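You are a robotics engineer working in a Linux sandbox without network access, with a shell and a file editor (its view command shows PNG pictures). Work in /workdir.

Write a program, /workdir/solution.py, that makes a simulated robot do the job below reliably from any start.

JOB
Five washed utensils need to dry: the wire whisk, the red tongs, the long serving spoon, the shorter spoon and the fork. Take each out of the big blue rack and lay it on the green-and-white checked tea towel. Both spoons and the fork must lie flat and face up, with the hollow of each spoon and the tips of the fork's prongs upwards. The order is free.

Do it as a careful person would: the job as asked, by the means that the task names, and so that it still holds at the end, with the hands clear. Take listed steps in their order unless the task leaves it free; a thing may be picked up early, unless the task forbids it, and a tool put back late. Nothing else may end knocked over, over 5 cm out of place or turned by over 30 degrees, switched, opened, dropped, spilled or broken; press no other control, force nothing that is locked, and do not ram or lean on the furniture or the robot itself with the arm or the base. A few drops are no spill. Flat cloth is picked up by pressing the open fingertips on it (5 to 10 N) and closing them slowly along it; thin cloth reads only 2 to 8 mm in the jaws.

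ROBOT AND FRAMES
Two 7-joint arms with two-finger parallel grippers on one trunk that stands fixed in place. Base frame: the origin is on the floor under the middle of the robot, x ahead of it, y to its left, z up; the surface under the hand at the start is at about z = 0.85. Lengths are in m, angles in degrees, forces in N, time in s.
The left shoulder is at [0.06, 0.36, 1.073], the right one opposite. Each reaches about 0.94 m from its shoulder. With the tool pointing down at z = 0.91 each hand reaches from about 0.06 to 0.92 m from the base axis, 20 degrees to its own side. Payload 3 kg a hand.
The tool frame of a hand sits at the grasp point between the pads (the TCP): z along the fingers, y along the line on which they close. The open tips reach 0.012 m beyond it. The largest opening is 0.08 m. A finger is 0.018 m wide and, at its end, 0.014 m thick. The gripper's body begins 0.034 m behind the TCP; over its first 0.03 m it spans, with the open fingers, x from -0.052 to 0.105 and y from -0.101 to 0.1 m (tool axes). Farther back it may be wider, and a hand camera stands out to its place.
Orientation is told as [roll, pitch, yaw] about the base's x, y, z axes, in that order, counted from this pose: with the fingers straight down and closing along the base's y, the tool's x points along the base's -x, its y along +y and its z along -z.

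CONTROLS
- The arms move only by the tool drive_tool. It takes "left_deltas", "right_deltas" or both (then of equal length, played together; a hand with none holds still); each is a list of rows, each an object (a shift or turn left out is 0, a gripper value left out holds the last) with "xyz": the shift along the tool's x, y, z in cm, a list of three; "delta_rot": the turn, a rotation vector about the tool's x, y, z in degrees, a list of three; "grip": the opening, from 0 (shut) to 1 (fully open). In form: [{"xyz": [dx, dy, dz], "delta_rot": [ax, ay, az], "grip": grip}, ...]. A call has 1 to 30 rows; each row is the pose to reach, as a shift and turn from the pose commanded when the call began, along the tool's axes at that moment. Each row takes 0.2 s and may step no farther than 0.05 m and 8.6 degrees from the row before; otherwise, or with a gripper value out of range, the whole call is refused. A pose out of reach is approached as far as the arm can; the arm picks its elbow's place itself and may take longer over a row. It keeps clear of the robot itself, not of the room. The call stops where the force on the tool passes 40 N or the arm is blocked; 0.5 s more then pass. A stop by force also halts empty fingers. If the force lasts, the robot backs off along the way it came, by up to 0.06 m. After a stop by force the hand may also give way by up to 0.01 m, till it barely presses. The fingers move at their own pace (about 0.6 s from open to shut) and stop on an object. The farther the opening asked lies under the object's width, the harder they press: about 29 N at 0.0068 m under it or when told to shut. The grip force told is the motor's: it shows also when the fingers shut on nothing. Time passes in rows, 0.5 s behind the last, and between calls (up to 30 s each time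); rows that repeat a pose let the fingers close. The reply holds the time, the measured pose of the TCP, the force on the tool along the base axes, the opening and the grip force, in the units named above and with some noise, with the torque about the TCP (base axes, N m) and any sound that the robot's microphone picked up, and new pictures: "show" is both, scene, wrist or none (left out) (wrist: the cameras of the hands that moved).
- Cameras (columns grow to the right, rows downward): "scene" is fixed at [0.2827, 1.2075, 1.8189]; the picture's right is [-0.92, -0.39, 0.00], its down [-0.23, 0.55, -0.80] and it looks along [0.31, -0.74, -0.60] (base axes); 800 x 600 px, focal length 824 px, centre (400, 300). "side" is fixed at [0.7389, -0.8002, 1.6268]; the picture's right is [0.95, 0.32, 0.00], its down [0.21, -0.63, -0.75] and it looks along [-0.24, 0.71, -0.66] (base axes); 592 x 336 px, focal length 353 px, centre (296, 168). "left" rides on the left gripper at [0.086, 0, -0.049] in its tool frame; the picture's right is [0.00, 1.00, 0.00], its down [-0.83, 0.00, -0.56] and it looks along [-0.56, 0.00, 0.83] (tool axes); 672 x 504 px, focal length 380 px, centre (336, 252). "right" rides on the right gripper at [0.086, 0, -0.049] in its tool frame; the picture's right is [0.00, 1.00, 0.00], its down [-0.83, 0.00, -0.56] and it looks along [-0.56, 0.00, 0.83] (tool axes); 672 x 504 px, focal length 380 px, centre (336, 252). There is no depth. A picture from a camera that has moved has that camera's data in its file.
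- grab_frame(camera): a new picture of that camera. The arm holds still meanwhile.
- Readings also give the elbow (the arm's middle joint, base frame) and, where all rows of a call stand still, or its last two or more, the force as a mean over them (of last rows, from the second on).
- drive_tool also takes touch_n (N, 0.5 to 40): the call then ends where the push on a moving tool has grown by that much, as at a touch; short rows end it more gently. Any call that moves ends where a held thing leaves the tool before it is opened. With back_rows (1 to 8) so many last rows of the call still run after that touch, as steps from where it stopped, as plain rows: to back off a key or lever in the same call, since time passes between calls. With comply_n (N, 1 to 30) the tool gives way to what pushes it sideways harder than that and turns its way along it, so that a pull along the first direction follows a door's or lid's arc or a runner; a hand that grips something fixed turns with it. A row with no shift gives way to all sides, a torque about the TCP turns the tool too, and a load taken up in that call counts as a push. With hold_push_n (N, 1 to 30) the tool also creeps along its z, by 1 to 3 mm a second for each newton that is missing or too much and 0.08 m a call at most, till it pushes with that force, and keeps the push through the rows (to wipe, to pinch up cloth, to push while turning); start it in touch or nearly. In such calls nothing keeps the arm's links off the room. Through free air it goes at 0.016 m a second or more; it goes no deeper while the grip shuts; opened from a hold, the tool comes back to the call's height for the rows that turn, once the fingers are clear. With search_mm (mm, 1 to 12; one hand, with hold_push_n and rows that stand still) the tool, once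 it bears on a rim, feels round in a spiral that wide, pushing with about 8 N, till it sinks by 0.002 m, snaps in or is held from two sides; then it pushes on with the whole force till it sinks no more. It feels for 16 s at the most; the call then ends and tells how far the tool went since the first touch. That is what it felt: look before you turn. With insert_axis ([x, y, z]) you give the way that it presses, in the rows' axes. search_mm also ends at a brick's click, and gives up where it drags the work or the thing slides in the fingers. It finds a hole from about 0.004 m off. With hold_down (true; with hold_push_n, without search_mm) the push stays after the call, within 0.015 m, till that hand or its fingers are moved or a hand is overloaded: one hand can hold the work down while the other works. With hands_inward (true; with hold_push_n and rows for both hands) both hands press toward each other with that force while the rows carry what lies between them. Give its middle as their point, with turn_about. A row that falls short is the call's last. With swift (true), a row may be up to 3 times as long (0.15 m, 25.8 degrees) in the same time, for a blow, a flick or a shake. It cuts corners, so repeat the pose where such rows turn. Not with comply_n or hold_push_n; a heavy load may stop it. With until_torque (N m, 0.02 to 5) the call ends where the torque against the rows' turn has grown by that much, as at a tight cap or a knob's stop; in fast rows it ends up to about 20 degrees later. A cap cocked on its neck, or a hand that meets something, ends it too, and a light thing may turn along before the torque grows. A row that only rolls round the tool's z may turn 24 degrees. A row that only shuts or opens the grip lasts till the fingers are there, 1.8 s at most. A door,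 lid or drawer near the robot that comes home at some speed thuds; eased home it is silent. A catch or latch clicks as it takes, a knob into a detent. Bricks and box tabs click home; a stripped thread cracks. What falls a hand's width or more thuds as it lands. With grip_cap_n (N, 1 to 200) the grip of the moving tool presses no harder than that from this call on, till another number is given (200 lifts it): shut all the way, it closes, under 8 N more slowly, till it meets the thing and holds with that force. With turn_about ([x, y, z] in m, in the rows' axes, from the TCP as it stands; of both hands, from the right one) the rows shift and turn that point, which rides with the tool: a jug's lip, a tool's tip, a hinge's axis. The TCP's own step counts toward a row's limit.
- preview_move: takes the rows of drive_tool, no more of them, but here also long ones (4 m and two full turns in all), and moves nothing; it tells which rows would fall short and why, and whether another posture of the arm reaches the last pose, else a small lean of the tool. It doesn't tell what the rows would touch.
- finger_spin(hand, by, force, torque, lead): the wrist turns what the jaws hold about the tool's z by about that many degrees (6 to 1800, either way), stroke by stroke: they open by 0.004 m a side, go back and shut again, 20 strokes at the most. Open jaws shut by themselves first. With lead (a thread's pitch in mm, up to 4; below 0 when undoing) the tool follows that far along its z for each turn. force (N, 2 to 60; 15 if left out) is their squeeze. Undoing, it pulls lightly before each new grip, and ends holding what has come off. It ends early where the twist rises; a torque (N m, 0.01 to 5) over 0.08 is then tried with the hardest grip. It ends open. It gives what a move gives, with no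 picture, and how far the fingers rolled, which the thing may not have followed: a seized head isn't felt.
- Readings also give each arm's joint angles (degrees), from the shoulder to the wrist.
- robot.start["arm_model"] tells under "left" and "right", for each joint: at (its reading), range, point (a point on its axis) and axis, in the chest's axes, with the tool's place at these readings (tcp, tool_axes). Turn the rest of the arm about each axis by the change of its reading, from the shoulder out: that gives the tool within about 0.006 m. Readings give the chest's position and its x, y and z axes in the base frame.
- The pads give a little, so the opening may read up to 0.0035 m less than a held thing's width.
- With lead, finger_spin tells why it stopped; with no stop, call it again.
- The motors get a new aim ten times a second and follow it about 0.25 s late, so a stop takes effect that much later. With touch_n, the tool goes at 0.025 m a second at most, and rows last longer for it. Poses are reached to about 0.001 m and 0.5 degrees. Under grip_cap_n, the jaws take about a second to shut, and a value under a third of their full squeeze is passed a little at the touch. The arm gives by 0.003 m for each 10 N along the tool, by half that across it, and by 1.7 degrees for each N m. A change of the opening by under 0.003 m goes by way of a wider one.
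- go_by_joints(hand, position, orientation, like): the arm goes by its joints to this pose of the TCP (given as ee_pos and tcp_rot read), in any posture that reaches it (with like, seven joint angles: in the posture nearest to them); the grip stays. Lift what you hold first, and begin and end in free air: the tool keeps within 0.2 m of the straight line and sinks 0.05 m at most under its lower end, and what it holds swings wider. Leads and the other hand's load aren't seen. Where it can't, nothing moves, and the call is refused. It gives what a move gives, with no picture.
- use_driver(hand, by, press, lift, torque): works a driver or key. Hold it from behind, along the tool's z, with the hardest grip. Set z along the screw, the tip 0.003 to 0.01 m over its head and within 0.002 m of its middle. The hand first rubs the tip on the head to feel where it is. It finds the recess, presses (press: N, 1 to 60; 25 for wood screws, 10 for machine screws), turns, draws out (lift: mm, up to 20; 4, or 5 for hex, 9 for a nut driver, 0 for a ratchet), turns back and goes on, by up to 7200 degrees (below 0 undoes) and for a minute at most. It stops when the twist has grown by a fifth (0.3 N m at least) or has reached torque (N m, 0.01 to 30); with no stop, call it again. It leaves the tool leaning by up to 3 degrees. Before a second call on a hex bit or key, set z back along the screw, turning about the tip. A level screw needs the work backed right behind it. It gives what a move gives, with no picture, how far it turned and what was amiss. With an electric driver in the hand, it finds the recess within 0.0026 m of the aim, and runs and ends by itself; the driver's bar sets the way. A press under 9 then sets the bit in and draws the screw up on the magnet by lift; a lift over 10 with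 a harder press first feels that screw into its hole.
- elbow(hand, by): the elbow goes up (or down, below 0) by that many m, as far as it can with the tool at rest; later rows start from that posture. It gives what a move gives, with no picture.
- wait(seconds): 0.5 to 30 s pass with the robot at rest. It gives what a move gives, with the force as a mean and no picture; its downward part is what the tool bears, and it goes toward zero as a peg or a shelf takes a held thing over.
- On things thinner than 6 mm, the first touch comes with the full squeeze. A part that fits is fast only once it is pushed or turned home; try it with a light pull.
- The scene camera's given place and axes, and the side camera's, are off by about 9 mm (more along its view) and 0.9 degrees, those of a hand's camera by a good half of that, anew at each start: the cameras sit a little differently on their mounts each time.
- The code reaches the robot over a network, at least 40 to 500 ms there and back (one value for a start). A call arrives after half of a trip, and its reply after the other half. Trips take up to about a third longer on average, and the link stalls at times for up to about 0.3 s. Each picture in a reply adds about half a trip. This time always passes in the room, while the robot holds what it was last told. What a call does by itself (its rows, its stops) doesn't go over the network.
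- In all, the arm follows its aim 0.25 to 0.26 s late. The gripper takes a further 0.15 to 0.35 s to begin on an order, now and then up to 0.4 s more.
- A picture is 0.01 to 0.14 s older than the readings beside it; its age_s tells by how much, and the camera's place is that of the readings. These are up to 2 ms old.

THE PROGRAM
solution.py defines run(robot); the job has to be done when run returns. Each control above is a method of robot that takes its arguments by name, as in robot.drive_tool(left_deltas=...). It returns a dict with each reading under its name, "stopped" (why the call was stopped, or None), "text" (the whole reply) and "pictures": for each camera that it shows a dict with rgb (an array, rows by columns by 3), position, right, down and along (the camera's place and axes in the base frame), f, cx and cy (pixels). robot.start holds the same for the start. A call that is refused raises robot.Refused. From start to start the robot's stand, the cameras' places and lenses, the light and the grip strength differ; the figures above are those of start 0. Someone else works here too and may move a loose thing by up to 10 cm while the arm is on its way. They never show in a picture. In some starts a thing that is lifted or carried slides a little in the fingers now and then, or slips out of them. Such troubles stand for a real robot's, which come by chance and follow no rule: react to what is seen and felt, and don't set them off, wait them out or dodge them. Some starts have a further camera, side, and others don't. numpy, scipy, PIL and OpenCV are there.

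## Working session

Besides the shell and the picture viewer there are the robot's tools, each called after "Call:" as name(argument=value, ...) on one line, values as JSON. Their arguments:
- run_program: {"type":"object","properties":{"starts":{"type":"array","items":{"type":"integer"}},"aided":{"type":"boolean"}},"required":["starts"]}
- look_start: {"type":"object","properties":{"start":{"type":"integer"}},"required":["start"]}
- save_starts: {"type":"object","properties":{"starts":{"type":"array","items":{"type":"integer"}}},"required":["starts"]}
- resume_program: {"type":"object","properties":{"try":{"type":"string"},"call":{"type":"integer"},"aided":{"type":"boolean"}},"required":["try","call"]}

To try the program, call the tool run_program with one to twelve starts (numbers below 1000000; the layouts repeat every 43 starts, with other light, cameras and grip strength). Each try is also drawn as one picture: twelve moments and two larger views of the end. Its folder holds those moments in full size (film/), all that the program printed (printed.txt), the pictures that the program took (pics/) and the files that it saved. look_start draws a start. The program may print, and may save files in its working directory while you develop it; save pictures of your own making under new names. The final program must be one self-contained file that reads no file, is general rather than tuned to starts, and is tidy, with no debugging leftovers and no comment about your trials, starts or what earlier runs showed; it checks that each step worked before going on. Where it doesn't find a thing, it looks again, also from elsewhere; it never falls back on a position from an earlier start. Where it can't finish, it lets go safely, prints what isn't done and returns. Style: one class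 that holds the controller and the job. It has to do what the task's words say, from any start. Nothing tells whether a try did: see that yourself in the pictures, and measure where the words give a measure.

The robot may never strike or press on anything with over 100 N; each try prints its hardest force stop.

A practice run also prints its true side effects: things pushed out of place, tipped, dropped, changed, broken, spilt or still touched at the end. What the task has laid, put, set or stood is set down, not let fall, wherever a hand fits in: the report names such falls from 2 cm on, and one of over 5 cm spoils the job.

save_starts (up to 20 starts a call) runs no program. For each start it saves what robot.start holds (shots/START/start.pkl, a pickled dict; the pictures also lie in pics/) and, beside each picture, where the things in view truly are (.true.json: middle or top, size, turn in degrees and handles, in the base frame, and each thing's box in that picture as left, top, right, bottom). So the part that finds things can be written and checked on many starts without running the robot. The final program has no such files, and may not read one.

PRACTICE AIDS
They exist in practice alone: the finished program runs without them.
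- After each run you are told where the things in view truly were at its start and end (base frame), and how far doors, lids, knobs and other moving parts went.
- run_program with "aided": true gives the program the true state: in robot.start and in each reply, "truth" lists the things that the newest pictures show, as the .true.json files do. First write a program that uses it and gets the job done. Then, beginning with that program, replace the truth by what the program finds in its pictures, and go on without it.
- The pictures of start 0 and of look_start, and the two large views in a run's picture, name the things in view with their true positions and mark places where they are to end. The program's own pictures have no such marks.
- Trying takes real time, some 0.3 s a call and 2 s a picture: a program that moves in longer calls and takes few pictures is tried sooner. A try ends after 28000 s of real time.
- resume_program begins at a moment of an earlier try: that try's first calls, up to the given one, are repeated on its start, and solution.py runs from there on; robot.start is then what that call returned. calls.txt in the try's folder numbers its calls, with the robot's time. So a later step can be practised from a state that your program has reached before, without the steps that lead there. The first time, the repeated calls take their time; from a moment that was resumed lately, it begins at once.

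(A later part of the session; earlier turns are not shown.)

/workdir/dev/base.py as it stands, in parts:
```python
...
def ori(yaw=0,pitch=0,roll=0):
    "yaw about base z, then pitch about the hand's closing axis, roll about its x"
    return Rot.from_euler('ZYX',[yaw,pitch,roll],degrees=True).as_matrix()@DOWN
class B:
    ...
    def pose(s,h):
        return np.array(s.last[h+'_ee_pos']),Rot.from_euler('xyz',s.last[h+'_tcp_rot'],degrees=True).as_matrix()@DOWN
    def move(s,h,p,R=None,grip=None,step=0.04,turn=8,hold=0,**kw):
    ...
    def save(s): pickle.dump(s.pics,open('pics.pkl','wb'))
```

```bash
cd /workdir; ls runs/004_start0 runs/004_start0/*/ | head -60; grep -v STOP runs/004_start0/printed.txt | head -60
```

```text
runs/004_start0:
calls.txt
film
film.png
pics
pics.pkl
printed.txt
solution.py

runs/004_start0/film/:
00_0s.png
01_14s.png
02_21s.png
03_36s.png
04_47s.png
05_58s.png
06_64s.png
07_75s.png
08_89s.png
09_100s.png
10_106s.png
11_116s.png

runs/004_start0/pics/:
000_left.json
000_left.png
000_right.json
000_right.png
000_scene.json
000_scene.png
000_side.json
000_side.png
001_right.json
001_right.png
003_right.json
003_right.png
005_right.json
005_right.png
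008_right.json
008_right.png
010_right.json
010_right.png
012_right.json
012_right.png
014_right.json
014_right.png
016_right.json
016_right.png
019_right.json
019_right.png
021_right.json
021_right.png
023_right.json
023_right.png
025_right.json
025_right.png
027_right.json
027_right.png
031_left.json
031_left.png
dict_keys(['stopped', 'text', 'taken', 'truth', 'pictures'])
taken
clock: 1.8
left_ee_pos: [0.5927, 0.3056, 1.2266]
left_tcp_rot: [0.0, 0.0, 0.0]
left_ft_force: [-0.4, 0.1, 0.1]
left_wrist_torque: [-0.01, -0.03, -0.01]
left_gripper_width: 0.0802
left_grip_force: 0.1
left_joint angles: [4.0, -4.7, 1.7, 101.1, 0.1, 83.6, 5.7]
left_elbow: [0.1172, 0.3543, 1.3953]
right_ee_pos: [0.5393, -0.2798, 1.251]
right_tcp_rot: [0.1, 33.9, 0.0]
right_ft_force: [0.0, -0.1, 0.1]
right_wrist_torque: [0.01, -0.02, -0.03]
right_gripper_width: 0.0801
right_grip_force: 0.0
right_joint angles: [4.9, 12.5, 2.8, 73.7, 4.8, 127.3, 9.5]
right_elbow: [0.2087, -0.34, 1.3666]
right joints allow a turn about the tool's z of: [110.0, -220.0]
chest position: [-0.0001, -0.0, 1.0732]
chest axes: [[1.0, -0.0001, 0.0], [0.0001, 1.0, -0.0001], [0.0, 0.0001, 1.0]]
[-8.1, -33.1, 27.8, 155.8, 17.8, 55.1, 95.5]
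[-13.6, -19.2, 29.4, 144.8, 12.0, 52.8, 96.8]
[-17.2, -6.3, 30.8, 132.8, 3.7, 53.0, 101.5]
[-17.3, 6.6, 30.3, 119.0, -3.7, 55.4, 104.7]
[-14.3, 19.2, 27.9, 103.3, -10.0, 60.0, 107.5]
-0.12 [0.524, 0.0802, 0.8653] [0.5, 1.2, 1.6] 35.7
-0.1 [0.5245, 0.0994, 0.8656] [0.4, 0.2, 1.9] 41.3
-0.08 [0.5232, 0.1201, 0.8658] [-0.5, 0.7, 1.0] 46.9
-0.06 [0.5236, 0.1405, 0.8653] [0.6, -0.2, 1.5] 52.4
-0.04 [0.5232, 0.1592, 0.8785] [0.3, -0.7, 1.3] 57.4
-0.02 [0.5237, 0.1781, 0.8693] [0.5, -0.1, 1.0] 62.8
0.0 [0.5236, 0.1998, 0.8656] [0.8, 0.0, 1.2] 68.4
0.02 [0.5235, 0.2198, 0.8654] [0.4, 0.2, 1.7] 73.9
0.04 [0.5256, 0.2391, 0.8783] [-0.1, -0.6, 1.8] 78.8
0.06 [0.5255, 0.2617, 0.8785] [0.6, 1.3, 1.6] 83.7
0.08 [0.5253, 0.2797, 0.8656] [0.2, -0.7, 1.9] 89.4
0.1 [0.5246, 0.2995, 0.8652] [0.0, 0.4, 2.1] 94.9
0.12 [0.524, 0.3197, 0.8653] [-0.8, 0.4, 1.7] 100.4
0.14 [0.525, 0.3395, 0.8654] [-0.1, 1.0, 0.7] 106.1
0.16 [0.524, 0.3597, 0.8661] [-0.6, -0.4, 2.3] 111.6
clock: 111.6
left_ee_pos: [0.524, 0.3597, 0.8661]
left_tcp_rot: [0.1, -0.2, 90.1]
left_ft_force: [-0.6, -0.4, 2.3]
left_wrist_torque: [0.0, -0.01, 0.0]
left_gripper_width: 0.0
left_grip_force: 23.0
left_joint angles: [18.4, 8.3, -17.6, 144.4, 4.9, 27.9, 86.7]
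left_elbow: [0.1848, 0.3453, 1.3738]
right_ee_pos: [0.5376, -0.2984, 1.2017]
right_tcp_rot: [0.0, -0.3, -0.2]
right_ft_force: [0.1, -0.2, 0.6]
right_wrist_torque: [-0.03, -0.01, -0.03]
right_gripper_width: 0.0801
right_grip_force: 0.0
right_joint angles: [-18.1, -15.9, 22.3, 115.4, 6.1, 79.2, 2.5]
right_elbow: [0.0559, -0.325, 1.395]
left joints allow a turn about the tool's z of: [300.0, -30.0]
```

```bash
cd /workdir; cat > dev/pm.py <<'E'
import sys,pickle,numpy as np,cv2
P=pickle.load(open(sys.argv[1],'rb')); cols=int(sys.argv[2]); idx=[int(a) for a in sys.argv[3:]] or range(len(P))
ims=[]
for i in idx:
    im=cv2.resize(P[i]['rgb'],(672,504))[:,:,::-1].copy(); cv2.putText(im,f"{i} {P[i].get('tag','')}",(5,20),0,0.7,(0,255,255),2); ims.append(im)
while len(ims)%cols: ims.append(ims[0]*0)
cv2.imwrite('dev/v.png',np.vstack([np.hstack(ims[i:i+cols]) for i in range(0,len(ims),cols)]))
E
python3 dev/pm.py runs/004_start0/pics.pkl 3 0 2 4 6 7 9 12 17 18
```

```text
(no output)
```

View /workdir/dev/v.png

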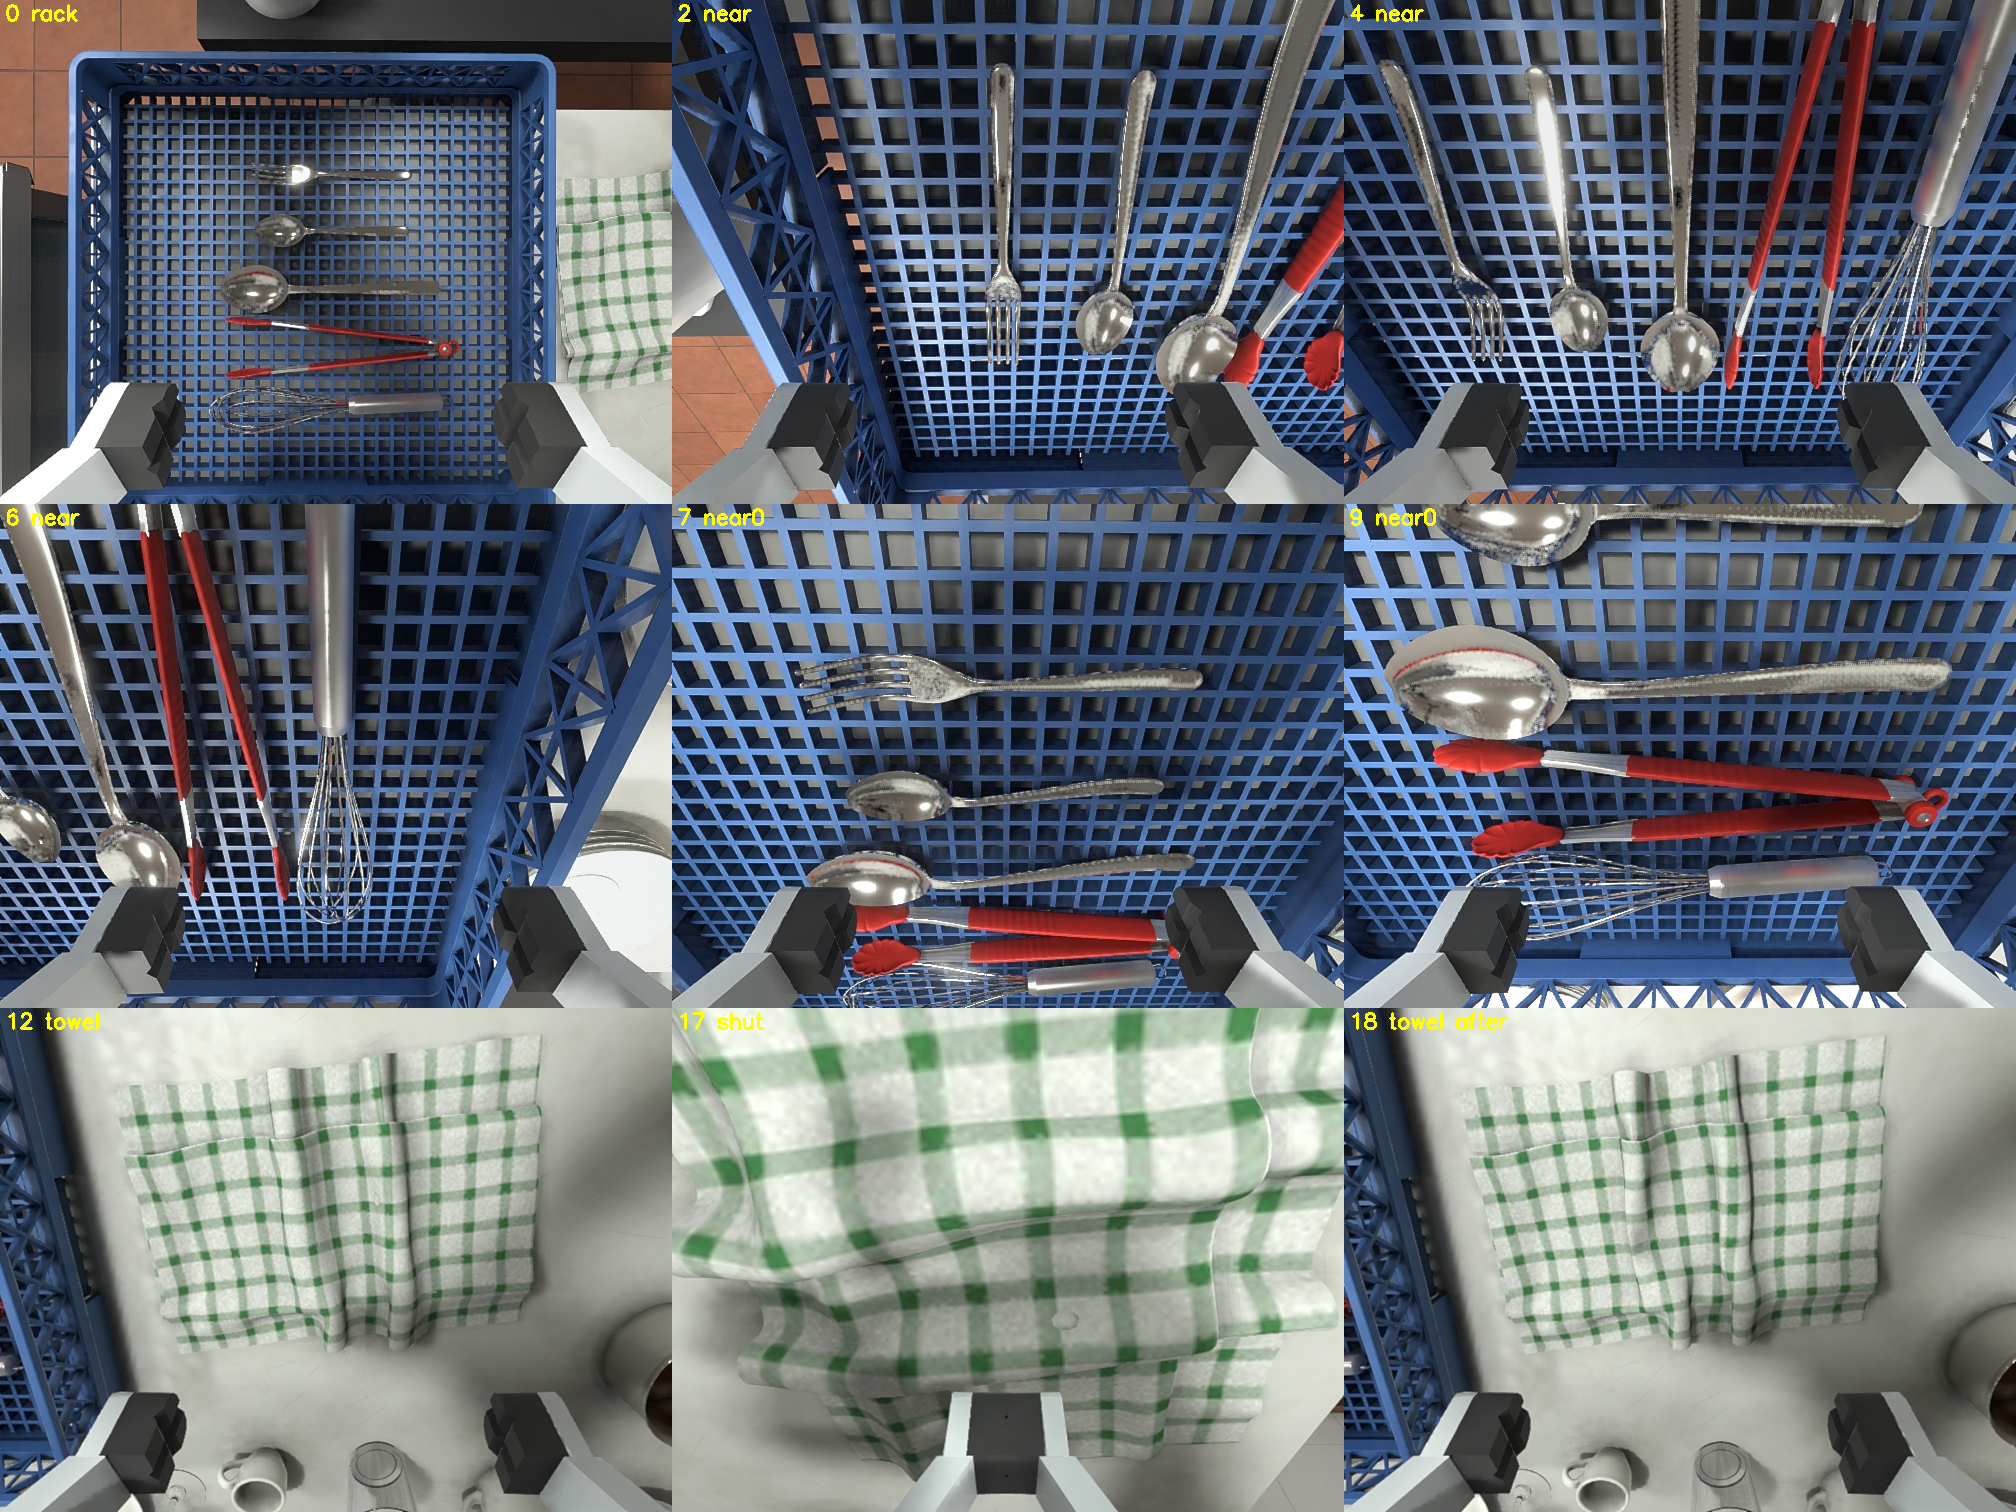

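```bash
cd /workdir; cat > dev/vis.py <<'E'
import numpy as np, cv2
def proj(p,X):
    d=np.asarray(X)-p['position']; z=d@p['along']
    return np.stack([p['cx']+p['f']*(d@p['right'])/z,p['cy']+p['f']*(d@p['down'])/z],-1)
def ortho(p,x0,y0,nx,ny,z,res=0.001,img=None):
    "rows along x, columns along y"
    K=np.array([[p['f'],0,p['cx']-0.5],[0,p['f'],p['cy']-0.5],[0,0,1]]); R=np.array([p['right'],p['down'],p['along']])
    H=K@R@np.column_stack([[0,res,0],[res,0,0],np.array([x0,y0,z])-p['position']])
    return cv2.warpPerspective(p['rgb'] if img is None else img,H,(ny,nx),flags=cv2.INTER_LINEAR|cv2.WARP_INVERSE_MAP)
E
cat > dev/hm.py <<'E'
import pickle,sys; sys.path.insert(0,'dev')
from vis import *
P=pickle.load(open('runs/004_start0/pics.pkl','rb'))[12:17]
x0,y0,nx,ny=0.33,-0.05,380,480
zs=np.arange(0.84,0.90,0.001); C=[]
for z in zs:
    I=[]
    for p in P:
        g=ortho(p,x0,y0,nx,ny,z).astype(np.float32)[...,0]; g=np.log(g+10); g-=cv2.GaussianBlur(g,(0,0),8); I.append(g)
    I=np.array(I); C.append(cv2.GaussianBlur(I.var(0),(0,0),4))
h=zs[np.argmin(C,0)]
o=ortho(P[0],x0,y0,nx,ny,0.855)[:,:,::-1]
hc=cv2.applyColorMap(np.clip((h-0.84)/0.06*255,0,255).astype(np.uint8),cv2.COLORMAP_TURBO)
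cv2.imwrite('dev/v.png',cv2.resize(np.hstack([o,hc]),None,fx=1.6,fy=1.6))
np.set_printoptions(linewidth=250)
print((np.arange(50,450,10)+y0*1000).astype(int))
for i in range(50,340,20): print(i+330,((h[i,50:450:10]-0.85)*1000).round().astype(int))
E
python3 dev/hm.py
```

```text
[  0  10  20  30  40  50  60  70  80  90 100 110 120 130 140 150 160 170 180 190 200 210 220 230 240 250 260 270 280 290 300 310 320 330 340 350 360 370 380 390]
380 [ 2  2  0 -1 -1 -2  1  0  1  1 -1 -2  0  7 20 25 20 10  3  2  3  4 23 24 15  9  6  3  3  3  4  4  6  8  5  5  4  4 37  4]
400 [ 9 30 45 -1  2  0  1  2  1  1  1  1  1  5 13 20 22  8  3  2  3  3  5 27 21  7  4  3  3  3  3  4  5  7  5  4  4  4 48  3]
420 [ 3  2 48  0  1  2  0  1  2  0  1  1  1  2 10 21 22 17  2  2  3  3  4 25 21 10  7  3  3  5  5  4  7  8  7  9 12 10 50 33]
440 [ 1  2 47  0  1  0  0  0  3  2  2  3  4  4 -3 -1 29 26 13  9  7 10 15 29 33 28 12  9  5  5  6  9 10 11 12 11 12 11 50 31]
460 [10 35 50 14 14 15 12 10  7  7  6  6  6  9 22 27 35 33 23  8  5  7 11 14 33 29 15 12  5  5  5  6  5  5  6  6  7  8  7 50]
480 [17 34 49 11 13 12  8  6  4  3  3  4  4  4 15 20 29 31 26  8  6  5  9 13 33 34 20 15  8  5  5  5  5  5  5  5  5  6  7 50]
500 [14 32 46 50  9 11 10  6  3  3  2  3  3  3 13 19 26 30 23  8  5  4  7  9 29 34 24 19 10  5  4  4  5  5  5  5  5  6  7 50]
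520 [ 9 28  4  3  3  6  6  3  3  3  2  3  3  3 10 19 29 31 28 11  6  4  5  9 23 34 27 21 13  5  4  4  4  4  4  4  5  6  6 50]
540 [ 3 30  3  4  3  4  4  2  2  2  1  2  2  3  6 18 21 33 30 12  9  6  5  7 10 33 36 24 20  7  5  4  4  4  4  4  4  5  5  2]
560 [ 2 19  3  3  1  2  2  2  2  2  2  2  2  3  7 19 24 32 32 28 14 10  5  5  8 32 36 27 21  7  5  5  4  4  4  4  5  6  7  7]
580 [  2  24  35   2   2   1   5   5   5   5   3   2   3   2   3  15 -10  32  35  35  20  15   9   6  10  33  37  33  28  16   8   9   9   9  11  12  13  14  16  16]
600 [-1  2  2  4  4  5 10 11 10  9  8  7  5  5  5 14 18 22 30 36 20 17 13 14 13 14 34 32 28 24 14 13 12 12 12 11 10 11 11  8]
620 [-10  -5  -1  10  11  10  15  17 -10  15  15  13  10  10   9  10  15 -10 -10  31  30  17   9   5   6   8  29  29  24  14   6   4   3  50  45   2   1   1  46  43]
640 [ 12  21  -2   4   6   6   9   9   6   6  50  50   0  50  50  50  50  50  50  50  30  50  50  50  50  50  50  28  50  50  50  46  34  28  24  16  -1  -5 -10  24]
660 [  0  44 -10  -3  -2  32   2  50  33  37  41  36  35  29  23  18  18  24  50  50  50  50  50  50  50  50  50  49  50  50  48  41  49  34  -4  -7 -10 -10  37  50]
```

View /workdir/dev/v.png

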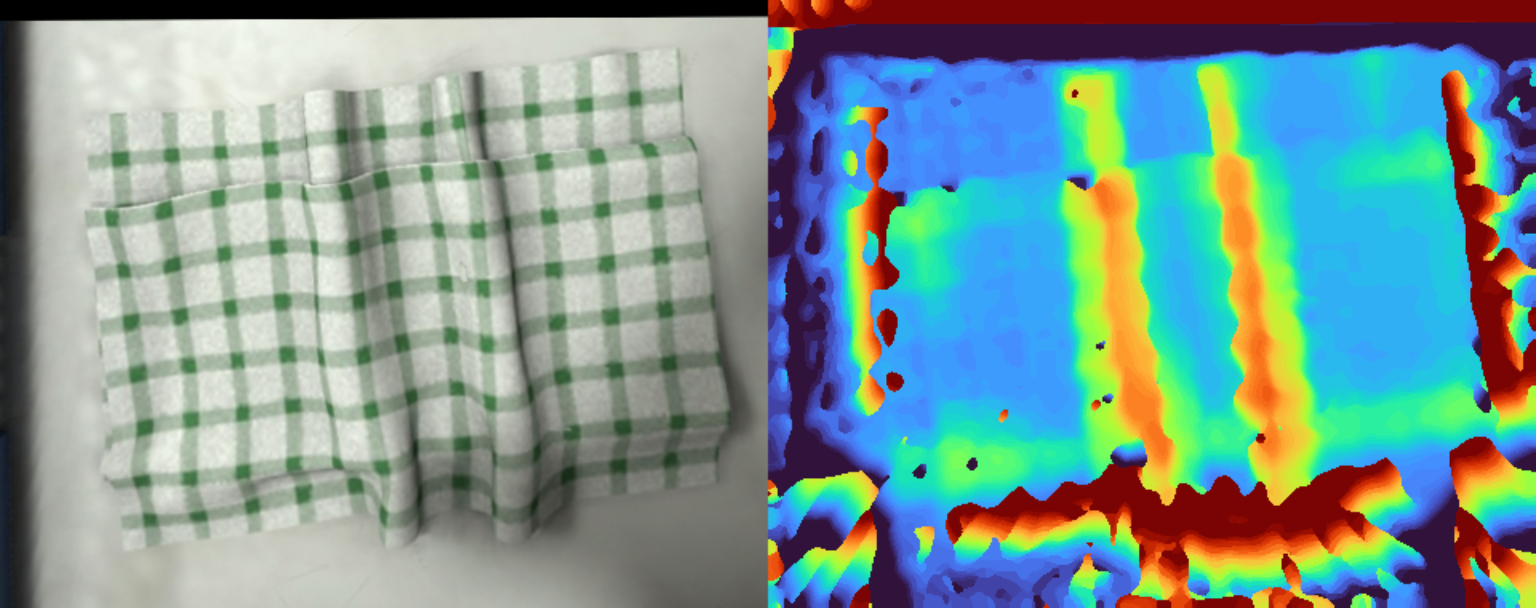

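```bash
cd /workdir; cat dev/base.py > solution.py; cat >> solution.py <<'E'
SPEC={ # grasp offset toward handle end, opening, slot v, slot u, yaw
 'serving spoon':(0.02,0.04,-0.098,0.0,0),
 'spoon':(0.015,0.04,0.112,0.0,0),
 'fork':(0.015,0.04,-0.148,0.0,180),
 'tongs':(0.03,0.07,0.01,0.0,180),
 'whisk':(0.045,0.055,0.158,0.0,180)}
def run(robot):
    b=B(robot); T={}
    def upd(tr):
        for t in tr or []:
            o=T.get(t['name'])
            if o and t['name']!='checked tea towel' and np.linalg.norm(np.subtract(o['centre'],t['centre']))>0.003: print('   moved',t['name'],o['centre'],o.get('yaw'),'->',t['centre'],t.get('yaw'),t.get('tilt'))
            T[t['name']]=t
    def snap(tag,c='right'):
        p=b.snap(c,tag); upd(p['truth'])
    def rep(tag):
        r=b.last; print(tag,r['clock'],r['right_ee_pos'],r['right_tcp_rot'],r['right_ft_force'],r['right_gripper_width'],r['right_grip_force'],[l for l in r['text'].split('\n') if 'sound' in l or 'heard' in l])
    upd(robot.start['truth'])
    rk=np.array(T['blue cup rack']['centre']); tw=np.array(T['checked tea towel']['centre'])
    b.move('left',[0.40,0.55,1.25],ori(0,0))
    b.move('right',[tw[0]-0.02,tw[1]-0.03,1.2],ori(0,20)); snap('towel0')
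    b.move('right',[rk[0]+0.03,rk[1]+0.02,1.25],ori(0,30)); snap('rack0')
    for n in ['serving spoon','tongs','spoon','fork','whisk']:
      off,op,v,u,py=SPEC[n]
      for attempt in range(3):
        print('==',n,attempt)
        for k in range(3):
            t=T[n]; a=np.radians(t['yaw']); ax=np.array([np.cos(a),np.sin(a),0]); c=np.array(t['centre'])
            g=c-ax*off
            if n=='tongs': g=g+np.array([ax[1],-ax[0],0])*0.018
            if n=='fork': g[0]+=0.008
            if n=='whisk': g[0]-=0.008
            yaw=(t['yaw']+180+90)%360-90
            b.move('right',[g[0],g[1],1.03],ori(yaw),grip=op/0.08); snap('hover '+n)
            if np.linalg.norm(np.array(T[n]['centre'])-c)<0.003: break
        b.move('right',[g[0],g[1],0.90],ori(yaw)); snap('low '+n)
        b.move('right',[g[0],g[1],0.855],ori(yaw),step=0.004,touch_n=3); rep('touch')
        p,R=b.pose('right'); b.move('right',p+[0,0,0.002],R)
        p,R=b.pose('right'); b.move('right',p,R,grip=0,hold=3); rep('shut'); snap('shut '+n)
        b.move('right',[g[0],g[1],1.0],ori(yaw),step=0.025); rep('lift'); snap('lift '+n)
        if b.last['right_gripper_width']<0.002: continue
        tw=np.array(T['checked tea towel']['centre'])
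        U=np.array([np.cos(0.113),np.sin(0.113),0]); V=np.array([-U[1],U[0],0])
        q=tw+U*u+V*v+U*off*(1 if py==0 else -1)
        b.move('right',[q[0],q[1],1.0],ori(py+6.5)); rep('carry'); snap('carry '+n)
        if b.last['right_gripper_width']<0.002:
            b.move('right',[q[0],q[1]-0.1,1.2],ori(6.5,20),grip=1); snap('lost'); snap('lost','scene'); continue
        b.move('right',[q[0],q[1],0.90],ori(py+6.5),step=0.025); rep('down')
        b.move('right',[q[0],q[1],0.86],ori(py+6.5),step=0.004,touch_n=3); rep('set'); snap('set '+n)
        p,R=b.pose('right'); w=b.last['right_gripper_width']
        b.move('right',p,R,grip=(w+(0.012 if n!='tongs' else 0.04))/0.08,hold=3); rep('open')
        b.move('right',p+[0,0,0.14],R,step=0.025); snap('after '+n)
        break
    b.move('right',[tw[0]-0.02,tw[1]-0.03,1.2],ori(0,20),grip=1); snap('towel1')
    for n in SPEC: print(T[n])
    b.save()
E
```

```text
(no output)
```

Call:
run_program(starts=[2], aided=true)

```text
start 2: the program ran to its end; ended at 133 s after 97 calls; force stops 0; side effects: none; picture: runs/005_start2/film.png
truly, at the start (base frame, m): whisk middle [0.63, -0.43, 0.89], turned -90.0 degrees; checked tea towel middle [0.474, 0.05, 0.858]; tongs middle [0.575, -0.425, 0.878], turned -90.0 degrees; serving spoon middle [0.49, -0.43, 0.874], turned -90.0 degrees; spoon middle [0.42, -0.43, 0.872], turned -90.0 degrees; fork middle [0.35, -0.43, 0.874], turned -90.0 degrees; tumbler middle [0.79, 0.1, 0.896], turned -90.0 degrees; blue cup rack middle [0.49, -0.45, 0.901], turned -90.0 degrees; espresso cup middle [0.78, -0.05, 0.878], turned -110.0 degrees; mug middle [0.83, 0.252, 0.897], turned -90.0 degrees; milk pan middle [0.63, 0.49, 0.899], turned 90.0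 degrees; wine glass middle [0.84, -0.16, 0.952], turned -90.0 degrees
truly, at the end (base frame, m): whisk middle [0.456, 0.211, 0.878], turned 6.0 degrees; checked tea towel middle [0.474, 0.052, 0.855]; tongs middle [0.471, 0.074, 0.867], turned 7.0 degrees; serving spoon middle [0.483, -0.044, 0.862], turned -173.0 degrees; spoon middle [0.463, 0.16, 0.861], turned -170.0 degrees; fork middle [0.488, -0.098, 0.864], turned 5.0 degrees; tea-stained mug middle [0.562, 0.61, 0.897], turned 85.0 degrees; middle bench drawer middle [0.418, 0.06, 0.713], slid to 0.0 (shut 0.0, open 0.4); tumbler middle [0.79, 0.1, 0.896], turned -90.0 degrees; milk pan middle [0.63, 0.49, 0.899], turned 90.0 degrees; espresso cup middle [0.78, -0.05, 0.878], turned -110.0 degrees
truly, parts that move: middle bench drawer slides from 0 (shut) to 400 (open) mm: 0 at the start, 0 to 0 on the way, 0 at the end; spray bottle trigger turns from 0 (shut) to 20 (open) degrees: -0 at the start, -0 to -0 on the way, -0 at the end; left bench drawer slides from 0 (shut) to 400 (open) mm: 0 at the start, 0 to 0 on the way, 0 at the end
.0, 0.0, 0.7] 0.0194 39.5 []
   moved whisk [0.63, -0.432, 0.89] -90.0 -> [0.624, -0.432, 0.89] -90.0 2
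   moved saucer [0.825, -0.575, 0.86] -75.0 -> [0.825, -0.575, 0.872] -78.0 0
   moved saucer [0.825, -0.575, 0.872] -78.0 -> [0.825, -0.575, 0.866] -93.0 0
   moved saucer [0.825, -0.575, 0.866] -93.0 -> [0.825, -0.576, 0.879] -89.0 0
   moved saucer [0.825, -0.576, 0.879] -89.0 -> [0.825, -0.575, 0.86] -75.0 0
lift 115.7 [0.6228, -0.3871, 1.0002] [0.0, 0.0, 90.0] [-0.2, 0.4, -0.3] 0.0194 38.8 []
   moved whisk [0.624, -0.432, 0.89] -90.0 -> [0.623, -0.432, 1.012] -90.0 2
   moved saucer [0.825, -0.575, 0.86] -75.0 -> [0.825, -0.576, 0.879] -89.0 0
   moved saucer [0.825, -0.576, 0.879] -89.0 -> [0.825, -0.575, 0.872] -78.0 0
   moved saucer [0.825, -0.575, 0.872] -78.0 -> [0.825, -0.575, 0.866] -93.0 0
   moved saucer [0.825, -0.575, 0.866] -93.0 -> [0.825, -0.575, 0.86] -75.0 0
carry 119.7 [0.412, 0.2032, 0.9978] [0.1, 0.3, -173.7] [-0.1, 0.1, -0.6] 0.0194 39.1 []
   moved whisk [0.623, -0.432, 1.012] -90.0 -> [0.456, 0.209, 1.01] 6.0 2
down 121.1 [0.4111, 0.2017, 0.901] [-0.1, -0.1, -173.3] [0.0, -0.5, -0.4] 0.0194 38.9 []
STOP stopped in row 11 (right hand): the force on the tool changed by as much as was asked; the commanded pose now lies on the row's line, as far along as the tool got
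set 124.0 [0.4115, 0.2042, 0.8665] [-0.1, 0.0, -173.3] [0.7, 0.5, -0.2] 0.0194 39.1 []
   moved whisk [0.456, 0.209, 1.01] 6.0 -> [0.456, 0.21, 0.878] 6.0 2
open 125.9 [0.4115, 0.2042, 0.8667] [-0.1, 0.0, -173.8] [0.9, 0.5, 0.8] 0.0314 0.1 []
   moved spoon [0.462, 0.164, 0.861] -174.0 -> [0.463, 0.16, 0.861] -170.0 1
{'name': 'serving spoon', 'centre': [0.483, -0.044, 0.862], 'size': [0.268, 0.057, 0.021], 'yaw': -173.0, 'tilt': 14, 'foot_top_z': [0.844, 0.881], 'handles': [[0.52, -0.039, 0.862]]}
{'name': 'spoon', 'centre': [0.463, 0.16, 0.861], 'size': [0.189, 0.039, 0.018], 'yaw': -170.0, 'tilt': 1, 'foot_top_z': [0.852, 0.871], 'handles': [[0.489, 0.165, 0.861]]}
{'name': 'fork', 'centre': [0.488, -0.098, 0.864], 'size': [0.195, 0.025, 0.022], 'yaw': 5.0, 'tilt': 3, 'foot_top_z': [0.851, 0.876], 'handles': [[0.461, -0.1, 0.86]]}
{'name': 'tongs', 'centre': [0.471, 0.074, 0.867], 'size': [0.269, 0.045, 0.03], 'yaw': 7.0, 'tilt': 0, 'foot_top_z': [0.851, 0.883], 'handles': [[0.441, 0.056, 0.867]]}
{'name': 'whisk', 'centre': [0.456, 0.211, 0.878], 'size': [0.289, 0.056, 0.053], 'yaw': 6.0, 'tilt': 1, 'foot_top_z': [0.851, 0.905], 'handles': [[0.376, 0.2, 0.865]]}
```

```bash
cd /workdir; d=$(ls -d runs/* | tail -1); cut -c1-200 $d/printed.txt | grep -v "as much as was asked"
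```

```text
== serving spoon 0
   moved saucer [0.825, -0.576, 0.879] -89.0 -> [0.825, -0.575, 0.872] -78.0 0
   moved saucer [0.825, -0.575, 0.872] -78.0 -> [0.825, -0.575, 0.866] -93.0 0
   moved saucer [0.825, -0.575, 0.866] -93.0 -> [0.825, -0.575, 0.86] -75.0 0
   moved saucer [0.825, -0.575, 0.86] -75.0 -> [0.825, -0.575, 0.872] -78.0 0
   moved saucer [0.825, -0.575, 0.872] -78.0 -> [0.825, -0.576, 0.879] -89.0 0
   moved saucer [0.825, -0.576, 0.879] -89.0 -> [0.825, -0.575, 0.866] -93.0 0
   moved saucer [0.825, -0.575, 0.866] -93.0 -> [0.825, -0.575, 0.86] -75.0 0
touch 18.1 [0.4898, -0.4086, 0.8754] [0.2, 0.0, 90.0] [0.4, 0.6, 0.0] 0.04 0.2 []
shut 20.8 [0.4904, -0.4097, 0.8774] [0.2, 0.0, 89.9] [0.8, -0.2, -0.3] 0.0114 38.7 []
   moved saucer [0.825, -0.575, 0.86] -75.0 -> [0.825, -0.575, 0.872] -78.0 0
   moved saucer [0.825, -0.575, 0.872] -78.0 -> [0.825, -0.575, 0.866] -93.0 0
   moved saucer [0.825, -0.575, 0.866] -93.0 -> [0.825, -0.576, 0.879] -89.0 0
   moved saucer [0.825, -0.576, 0.879] -89.0 -> [0.825, -0.575, 0.86] -75.0 0
lift 22.5 [0.4875, -0.4101, 1.0001] [0.0, -0.2, 90.0] [0.2, -0.2, -1.1] 0.0114 38.5 []
   moved serving spoon [0.49, -0.43, 0.874] -90.0 -> [0.487, -0.431, 0.996] -90.0 0
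   moved saucer [0.825, -0.575, 0.86] -75.0 -> [0.825, -0.576, 0.879] -89.0 0
   moved saucer [0.825, -0.576, 0.879] -89.0 -> [0.825, -0.575, 0.872] -78.0 0
   moved saucer [0.825, -0.575, 0.872] -78.0 -> [0.825, -0.575, 0.866] -93.0 0
   moved saucer [0.825, -0.575, 0.866] -93.0 -> [0.825, -0.575, 0.86] -75.0 0
carry 25.4 [0.5093, -0.045, 0.9998] [-0.1, -0.4, 6.7] [-0.3, 0.3, -0.3] 0.0114 39.0 []
   moved serving spoon [0.487, -0.431, 0.996] -90.0 -> [0.489, -0.047, 0.996] -173.0 1
down 26.9 [0.5023, -0.0445, 0.8989] [-0.3, 0.0, 6.2] [-0.3, 0.8, -1.3] 0.0114 38.7 []
set 29.6 [0.5037, -0.0445, 0.8661] [0.2, 0.2, 6.7] [-0.1, 0.5, -0.7] 0.0114 39.0 []
   moved serving spoon [0.489, -0.047, 0.996] -173.0 -> [0.483, -0.047, 0.862] -173.0 0
open 31.4 [0.5037, -0.0445, 0.866] [0.2, 0.2, 6.7] [-0.6, -0.3, 0.0] 0.0234 0.0 []
== tongs 0
   moved saucer [0.825, -0.575, 0.86] -75.0 -> [0.825, -0.576, 0.879] -89.0 0
   moved saucer [0.825, -0.576, 0.879] -89.0 -> [0.825, -0.575, 0.872] -78.0 0
   moved saucer [0.825, -0.575, 0.872] -78.0 -> [0.825, -0.575, 0.866] -93.0 0
   moved saucer [0.825, -0.575, 0.866] -93.0 -> [0.825, -0.575, 0.86] -75.0 0
   moved saucer [0.825, -0.575, 0.86] -75.0 -> [0.825, -0.575, 0.872] -78.0 0
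   moved saucer [0.825, -0.575, 0.872] -78.0 -> [0.825, -0.576, 0.879] -89.0 0
   moved saucer [0.825, -0.576, 0.879] -89.0 -> [0.825, -0.575, 0.866] -93.0 0
   moved saucer [0.825, -0.575, 0.866] -93.0 -> [0.825, -0.575, 0.86] -75.0 0
touch 39.9 [0.5585, -0.3953, 0.8753] [0.0, 0.2, 89.9] [0.5, -1.0, 0.2] 0.0696 0.0 []
shut 43.0 [0.5586, -0.3951, 0.8772] [0.1, -0.1, 89.9] [-0.2, -0.8, 0.1] 0.0124 37.6 []
   moved tongs [0.575, -0.425, 0.878] -90.0 -> [0.557, -0.424, 0.878] -98.0 0
   moved saucer [0.825, -0.575, 0.86] -75.0 -> [0.825, -0.575, 0.872] -78.0 0
   moved saucer [0.825, -0.575, 0.872] -78.0 -> [0.825, -0.575, 0.866] -93.0 0
   moved saucer [0.825, -0.575, 0.866] -93.0 -> [0.825, -0.576, 0.879] -89.0 0
   moved saucer [0.825, -0.576, 0.879] -89.0 -> [0.825, -0.575, 0.86] -75.0 0
lift 44.7 [0.5581, -0.3957, 0.9996] [0.1, -0.2, 89.9] [-0.5, 0.7, -2.0] 0.0124 37.3 []
   moved tongs [0.557, -0.424, 0.878] -98.0 -> [0.556, -0.425, 1.0] -98.0 0
   moved saucer [0.825, -0.575, 0.86] -75.0 -> [0.825, -0.576, 0.879] -89.0 0
   moved saucer [0.825, -0.576, 0.879] -89.0 -> [0.825, -0.575, 0.872] -78.0 0
   moved saucer [0.825, -0.575, 0.872] -78.0 -> [0.825, -0.575, 0.866] -93.0 0
   moved saucer [0.825, -0.575, 0.866] -93.0 -> [0.825, -0.575, 0.86] -75.0 0
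carry 48.0 [0.4424, 0.0558, 0.9976] [0.2, 0.3, -173.3] [0.2, 0.1, -1.5] 0.0124 36.8 []
   moved tongs [0.556, -0.425, 1.0] -98.0 -> [0.471, 0.058, 0.998] 0.0 0
down 49.5 [0.4413, 0.0561, 0.9002] [-0.2, -0.1, -173.5] [-0.4, -0.3, -1.8] 0.0124 37.6 []
set 52.1 [0.4425, 0.056, 0.8702] [-0.2, 0.3, -173.5] [-1.7, 1.2, -1.5] 0.0124 37.3 []
   moved tongs [0.471, 0.058, 0.998] 0.0 -> [0.472, 0.057, 0.872] -1.0 2
open 54.0 [0.4427, 0.0561, 0.8705] [0.0, -0.2, -173.5] [0.7, 0.5, -0.8] 0.0523 0.0 []
   moved tongs [0.472, 0.057, 0.872] -1.0 -> [0.471, 0.074, 0.867] 7.0 1
== spoon 0
   moved saucer [0.825, -0.575, 0.86] -75.0 -> [0.825, -0.575, 0.872] -78.0 0
   moved saucer [0.825, -0.575, 0.872] -78.0 -> [0.825, -0.576, 0.879] -89.0 0
   moved saucer [0.825, -0.576, 0.879] -89.0 -> [0.825, -0.575, 0.866] -93.0 0
   moved saucer [0.825, -0.575, 0.866] -93.0 -> [0.825, -0.575, 0.86] -75.0 0
touch 63.2 [0.4201, -0.4153, 0.8754] [0.0, 0.1, 89.8] [0.5, 0.3, 1.4] 0.0401 0.1 []
shut 65.8 [0.4202, -0.4151, 0.8774] [0.0, 0.1, 89.8] [-0.4, 0.1, -0.9] 0.0075 39.7 []
   moved saucer [0.825, -0.575, 0.86] -75.0 -> [0.825, -0.575, 0.872] -78.0 0
   moved saucer [0.825, -0.575, 0.872] -78.0 -> [0.825, -0.575, 0.866] -93.0 0
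   moved saucer [0.825, -0.575, 0.866] -93.0 -> [0.825, -0.576, 0.879] -89.0 0
   moved saucer [0.825, -0.576, 0.879] -89.0 -> [0.825, -0.575, 0.86] -75.0 0
lift 67.5 [0.4214, -0.4154, 0.9991] [0.1, -0.4, 90.3] [-0.2, 0.2, -0.8] 0.0075 38.7 []
   moved spoon [0.42, -0.43, 0.872] -90.0 -> [0.421, -0.43, 0.993] -90.0 1
carry 72.0 [0.4752, 0.1645, 0.9985] [-0.2, 0.0, 6.5] [0.9, -0.4, -0.8] 0.0075 39.1 []
   moved spoon [0.421, -0.43, 0.993] -90.0 -> [0.46, 0.163, 0.993] -174.0 1
down 73.6 [0.4765, 0.1617, 0.9023] [-0.2, -0.1, 6.6] [-0.4, -0.9, 0.3] 0.0075 39.5 []
set 76.4 [0.4774, 0.1657, 0.866] [0.2, 0.1, 6.5] [-0.3, -0.2, 1.0] 0.0074 39.3 []
   moved spoon [0.46, 0.163, 0.993] -174.0 -> [0.463, 0.164, 0.861] -174.0 1
open 78.8 [0.4774, 0.1657, 0.8656] [0.2, 0.1, 6.5] [0.0, -0.4, 1.3] 0.0195 0.2 []
== fork 0
touch 88.5 [0.3595, -0.4158, 0.8756] [0.0, 0.3, 89.9] [0.0, -1.0, 0.9] 0.0404 0.1 []
shut 91.2 [0.3593, -0.4158, 0.8764] [0.2, -0.1, 89.9] [0.4, -0.8, -0.3] 0.0073 38.9 []
   moved fork [0.35, -0.43, 0.874] -90.0 -> [0.36, -0.43, 0.874] -90.0 0
lift 92.9 [0.3576, -0.4148, 1.0007] [0.1, -0.1, 89.9] [0.8, 0.4, -0.4] 0.0073 38.8 []
   moved fork [0.36, -0.43, 0.874] -90.0 -> [0.358, -0.429, 0.998] -90.0 0
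carry 96.3 [0.4768, -0.0969, 0.9988] [0.5, -0.1, -173.4] [0.5, 0.1, 0.4] 0.0073 39.2 []
   moved fork [0.358, -0.429, 0.998] -90.0 -> [0.49, -0.095, 0.997] 7.0 0
down 97.8 [0.476, -0.0967, 0.9006] [-0.1, 0.3, -173.5] [-0.2, 0.3, -0.6] 0.0073 38.8 []
set 100.1 [0.4758, -0.0991, 0.8756] [-0.1, 0.0, -173.4] [0.0, 0.4, 0.1] 0.0073 38.8 []
   moved fork [0.49, -0.095, 0.997] 7.0 -> [0.49, -0.097, 0.873] 7.0 0
open 102.0 [0.475, -0.0992, 0.8755] [-0.1, 0.0, -173.5] [0.2, 0.6, 0.1] 0.0192 0.1 []
   moved fork [0.49, -0.097, 0.873] 7.0 -> [0.488, -0.098, 0.864] 5.0 3
== whisk 0
   moved saucer [0.825, -0.575, 0.86] -75.0 -> [0.825, -0.576, 0.879] -89.0 0
   moved saucer [0.825, -0.576, 0.879] -89.0 -> [0.825, -0.575, 0.872] -78.0 0
   moved saucer [0.825, -0.575, 0.872] -78.0 -> [0.825, -0.575, 0.866] -93.0 0
   moved saucer [0.825, -0.575, 0.866] -93.0 -> [0.825, -0.575, 0.86] -75.0 0
   moved saucer [0.825, -0.575, 0.86] -75.0 -> [0.825, -0.575, 0.872] -78.0 0
   moved saucer [0.825, -0.575, 0.872] -78.0 -> [0.825, -0.576, 0.879] -89.0 0
   moved saucer [0.825, -0.576, 0.879] -89.0 -> [0.825, -0.575, 0.866] -93.0 0
   moved saucer [0.825, -0.575, 0.866] -93.0 -> [0.825, -0.575, 0.86] -75.0 0
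touch 111.1 [0.6229, -0.3878, 0.8754] [-0.3, 0.2, 90.1] [0.5, 0.0, 0.5] 0.0555 0.1 []
shut 114.0 [0.6225, -0.3869, 0.8779] [0.2, 0.0, 90.2] [0.0, 0.0, 0.7] 0.0194 39.5 []
   moved whisk [0.63, -0.432, 0.89] -90.0 -> [0.624, -0.432, 0.89] -90.0 2
   moved saucer [0.825, -0.575, 0.86] -75.0 -> [0.825, -0.575, 0.872] -78.0 0
   moved saucer [0.825, -0.575, 0.872] -78.0 -> [0.825, -0.575, 0.866] -93.0 0
   moved saucer [0.825, -0.575, 0.866] -93.0 -> [0.825, -0.576, 0.879] -89.0 0
   moved saucer [0.825, -0.576, 0.879] -89.0 -> [0.825, -0.575, 0.86] -75.0 0
lift 115.7 [0.6228, -0.3871, 1.0002] [0.0, 0.0, 90.0] [-0.2, 0.4, -0.3] 0.0194 38.8 []
   moved whisk [0.624, -0.432, 0.89] -90.0 -> [0.623, -0.432, 1.012] -90.0 2
   moved saucer [0.825, -0.575, 0.86] -75.0 -> [0.825, -0.576, 0.879] -89.0 0
   moved saucer [0.825, -0.576, 0.879] -89.0 -> [0.825, -0.575, 0.872] -78.0 0
   moved saucer [0.825, -0.575, 0.872] -78.0 -> [0.825, -0.575, 0.866] -93.0 0
   moved saucer [0.825, -0.575, 0.866] -93.0 -> [0.825, -0.575, 0.86] -75.0 0
carry 119.7 [0.412, 0.2032, 0.9978] [0.1, 0.3, -173.7] [-0.1, 0.1, -0.6] 0.0194 39.1 []
   moved whisk [0.623, -0.432, 1.012] -90.0 -> [0.456, 0.209, 1.01] 6.0 2
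down 121.1 [0.4111, 0.2017, 0.901] [-0.1, -0.1, -173.3] [0.0, -0.5, -0.4] 0.0194 38.9 []
set 124.0 [0.4115, 0.2042, 0.8665] [-0.1, 0.0, -173.3] [0.7, 0.5, -0.2] 0.0194 39.1 []
   moved whisk [0.456, 0.209, 1.01] 6.0 -> [0.456, 0.21, 0.878] 6.0 2
open 125.9 [0.4115, 0.2042, 0.8667] [-0.1, 0.0, -173.8] [0.9, 0.5, 0.8] 0.0314 0.1 []
   moved spoon [0.462, 0.164, 0.861] -174.0 -> [0.463, 0.16, 0.861] -170.0 1
{'name': 'serving spoon', 'centre': [0.483, -0.044, 0.862], 'size': [0.268, 0.057, 0.021], 'yaw': -173.0, 'tilt': 14, 'foot_top_z': [0.844, 0.881], 'handles': [[0.52, -0.039, 0.862]]}
{'name': 'spoon', 'centre': [0.463, 0.16, 0.861], 'size': [0.189, 0.039, 0.018], 'yaw': -170.0, 'tilt': 1, 'foot_top_z': [0.852, 0.871], 'handles': [[0.489, 0.165, 0.861]]}
{'name': 'fork', 'centre': [0.488, -0.098, 0.864], 'size': [0.195, 0.025, 0.022], 'yaw': 5.0, 'tilt': 3, 'foot_top_z': [0.851, 0.876], 'handles': [[0.461, -0.1, 0.86]]}
{'name': 'tongs', 'centre': [0.471, 0.074, 0.867], 'size': [0.269, 0.045, 0.03], 'yaw': 7.0, 'tilt': 0, 'foot_top_z': [0.851, 0.883], 'handles': [[0.441, 0.056, 0.867]]}
{'name': 'whisk', 'centre': [0.456, 0.211, 0.878], 'size': [0.289, 0.056, 0.053], 'yaw': 6.0, 'tilt': 1, 'foot_top_z': [0.851, 0.905], 'handles': [[0.376, 0.2, 0.865]]}
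```

```bash
cd /workdir; python3 -c "
import pickle
P=pickle.load(open('runs/005_start2/pics.pkl','rb')); print([(i,p['tag']) for i,p in enumerate(P)])"; python3 dev/pm.py runs/005_start2/pics.pkl 3 2 6 7 13 20 27 34 36 37
```

```text
[(0, 'towel0'), (1, 'rack0'), (2, 'hover serving spoon'), (3, 'low serving spoon'), (4, 'shut serving spoon'), (5, 'lift serving spoon'), (6, 'carry serving spoon'), (7, 'set serving spoon'), (8, 'after serving spoon'), (9, 'hover tongs'), (10, 'low tongs'), (11, 'shut tongs'), (12, 'lift tongs'), (13, 'carry tongs'), (14, 'set tongs'), (15, 'after tongs'), (16, 'hover spoon'), (17, 'low spoon'), (18, 'shut spoon'), (19, 'lift spoon'), (20, 'carry spoon'), (21, 'set spoon'), (22, 'after spoon'), (23, 'hover fork'), (24, 'low fork'), (25, 'shut fork'), (26, 'lift fork'), (27, 'carry fork'), (28, 'set fork'), (29, 'after fork'), (30, 'hover whisk'), (31, 'low whisk'), (32, 'shut whisk'), (33, 'lift whisk'), (34, 'carry whisk'), (35, 'set whisk'), (36, 'after whisk'), (37, 'towel1')]
```

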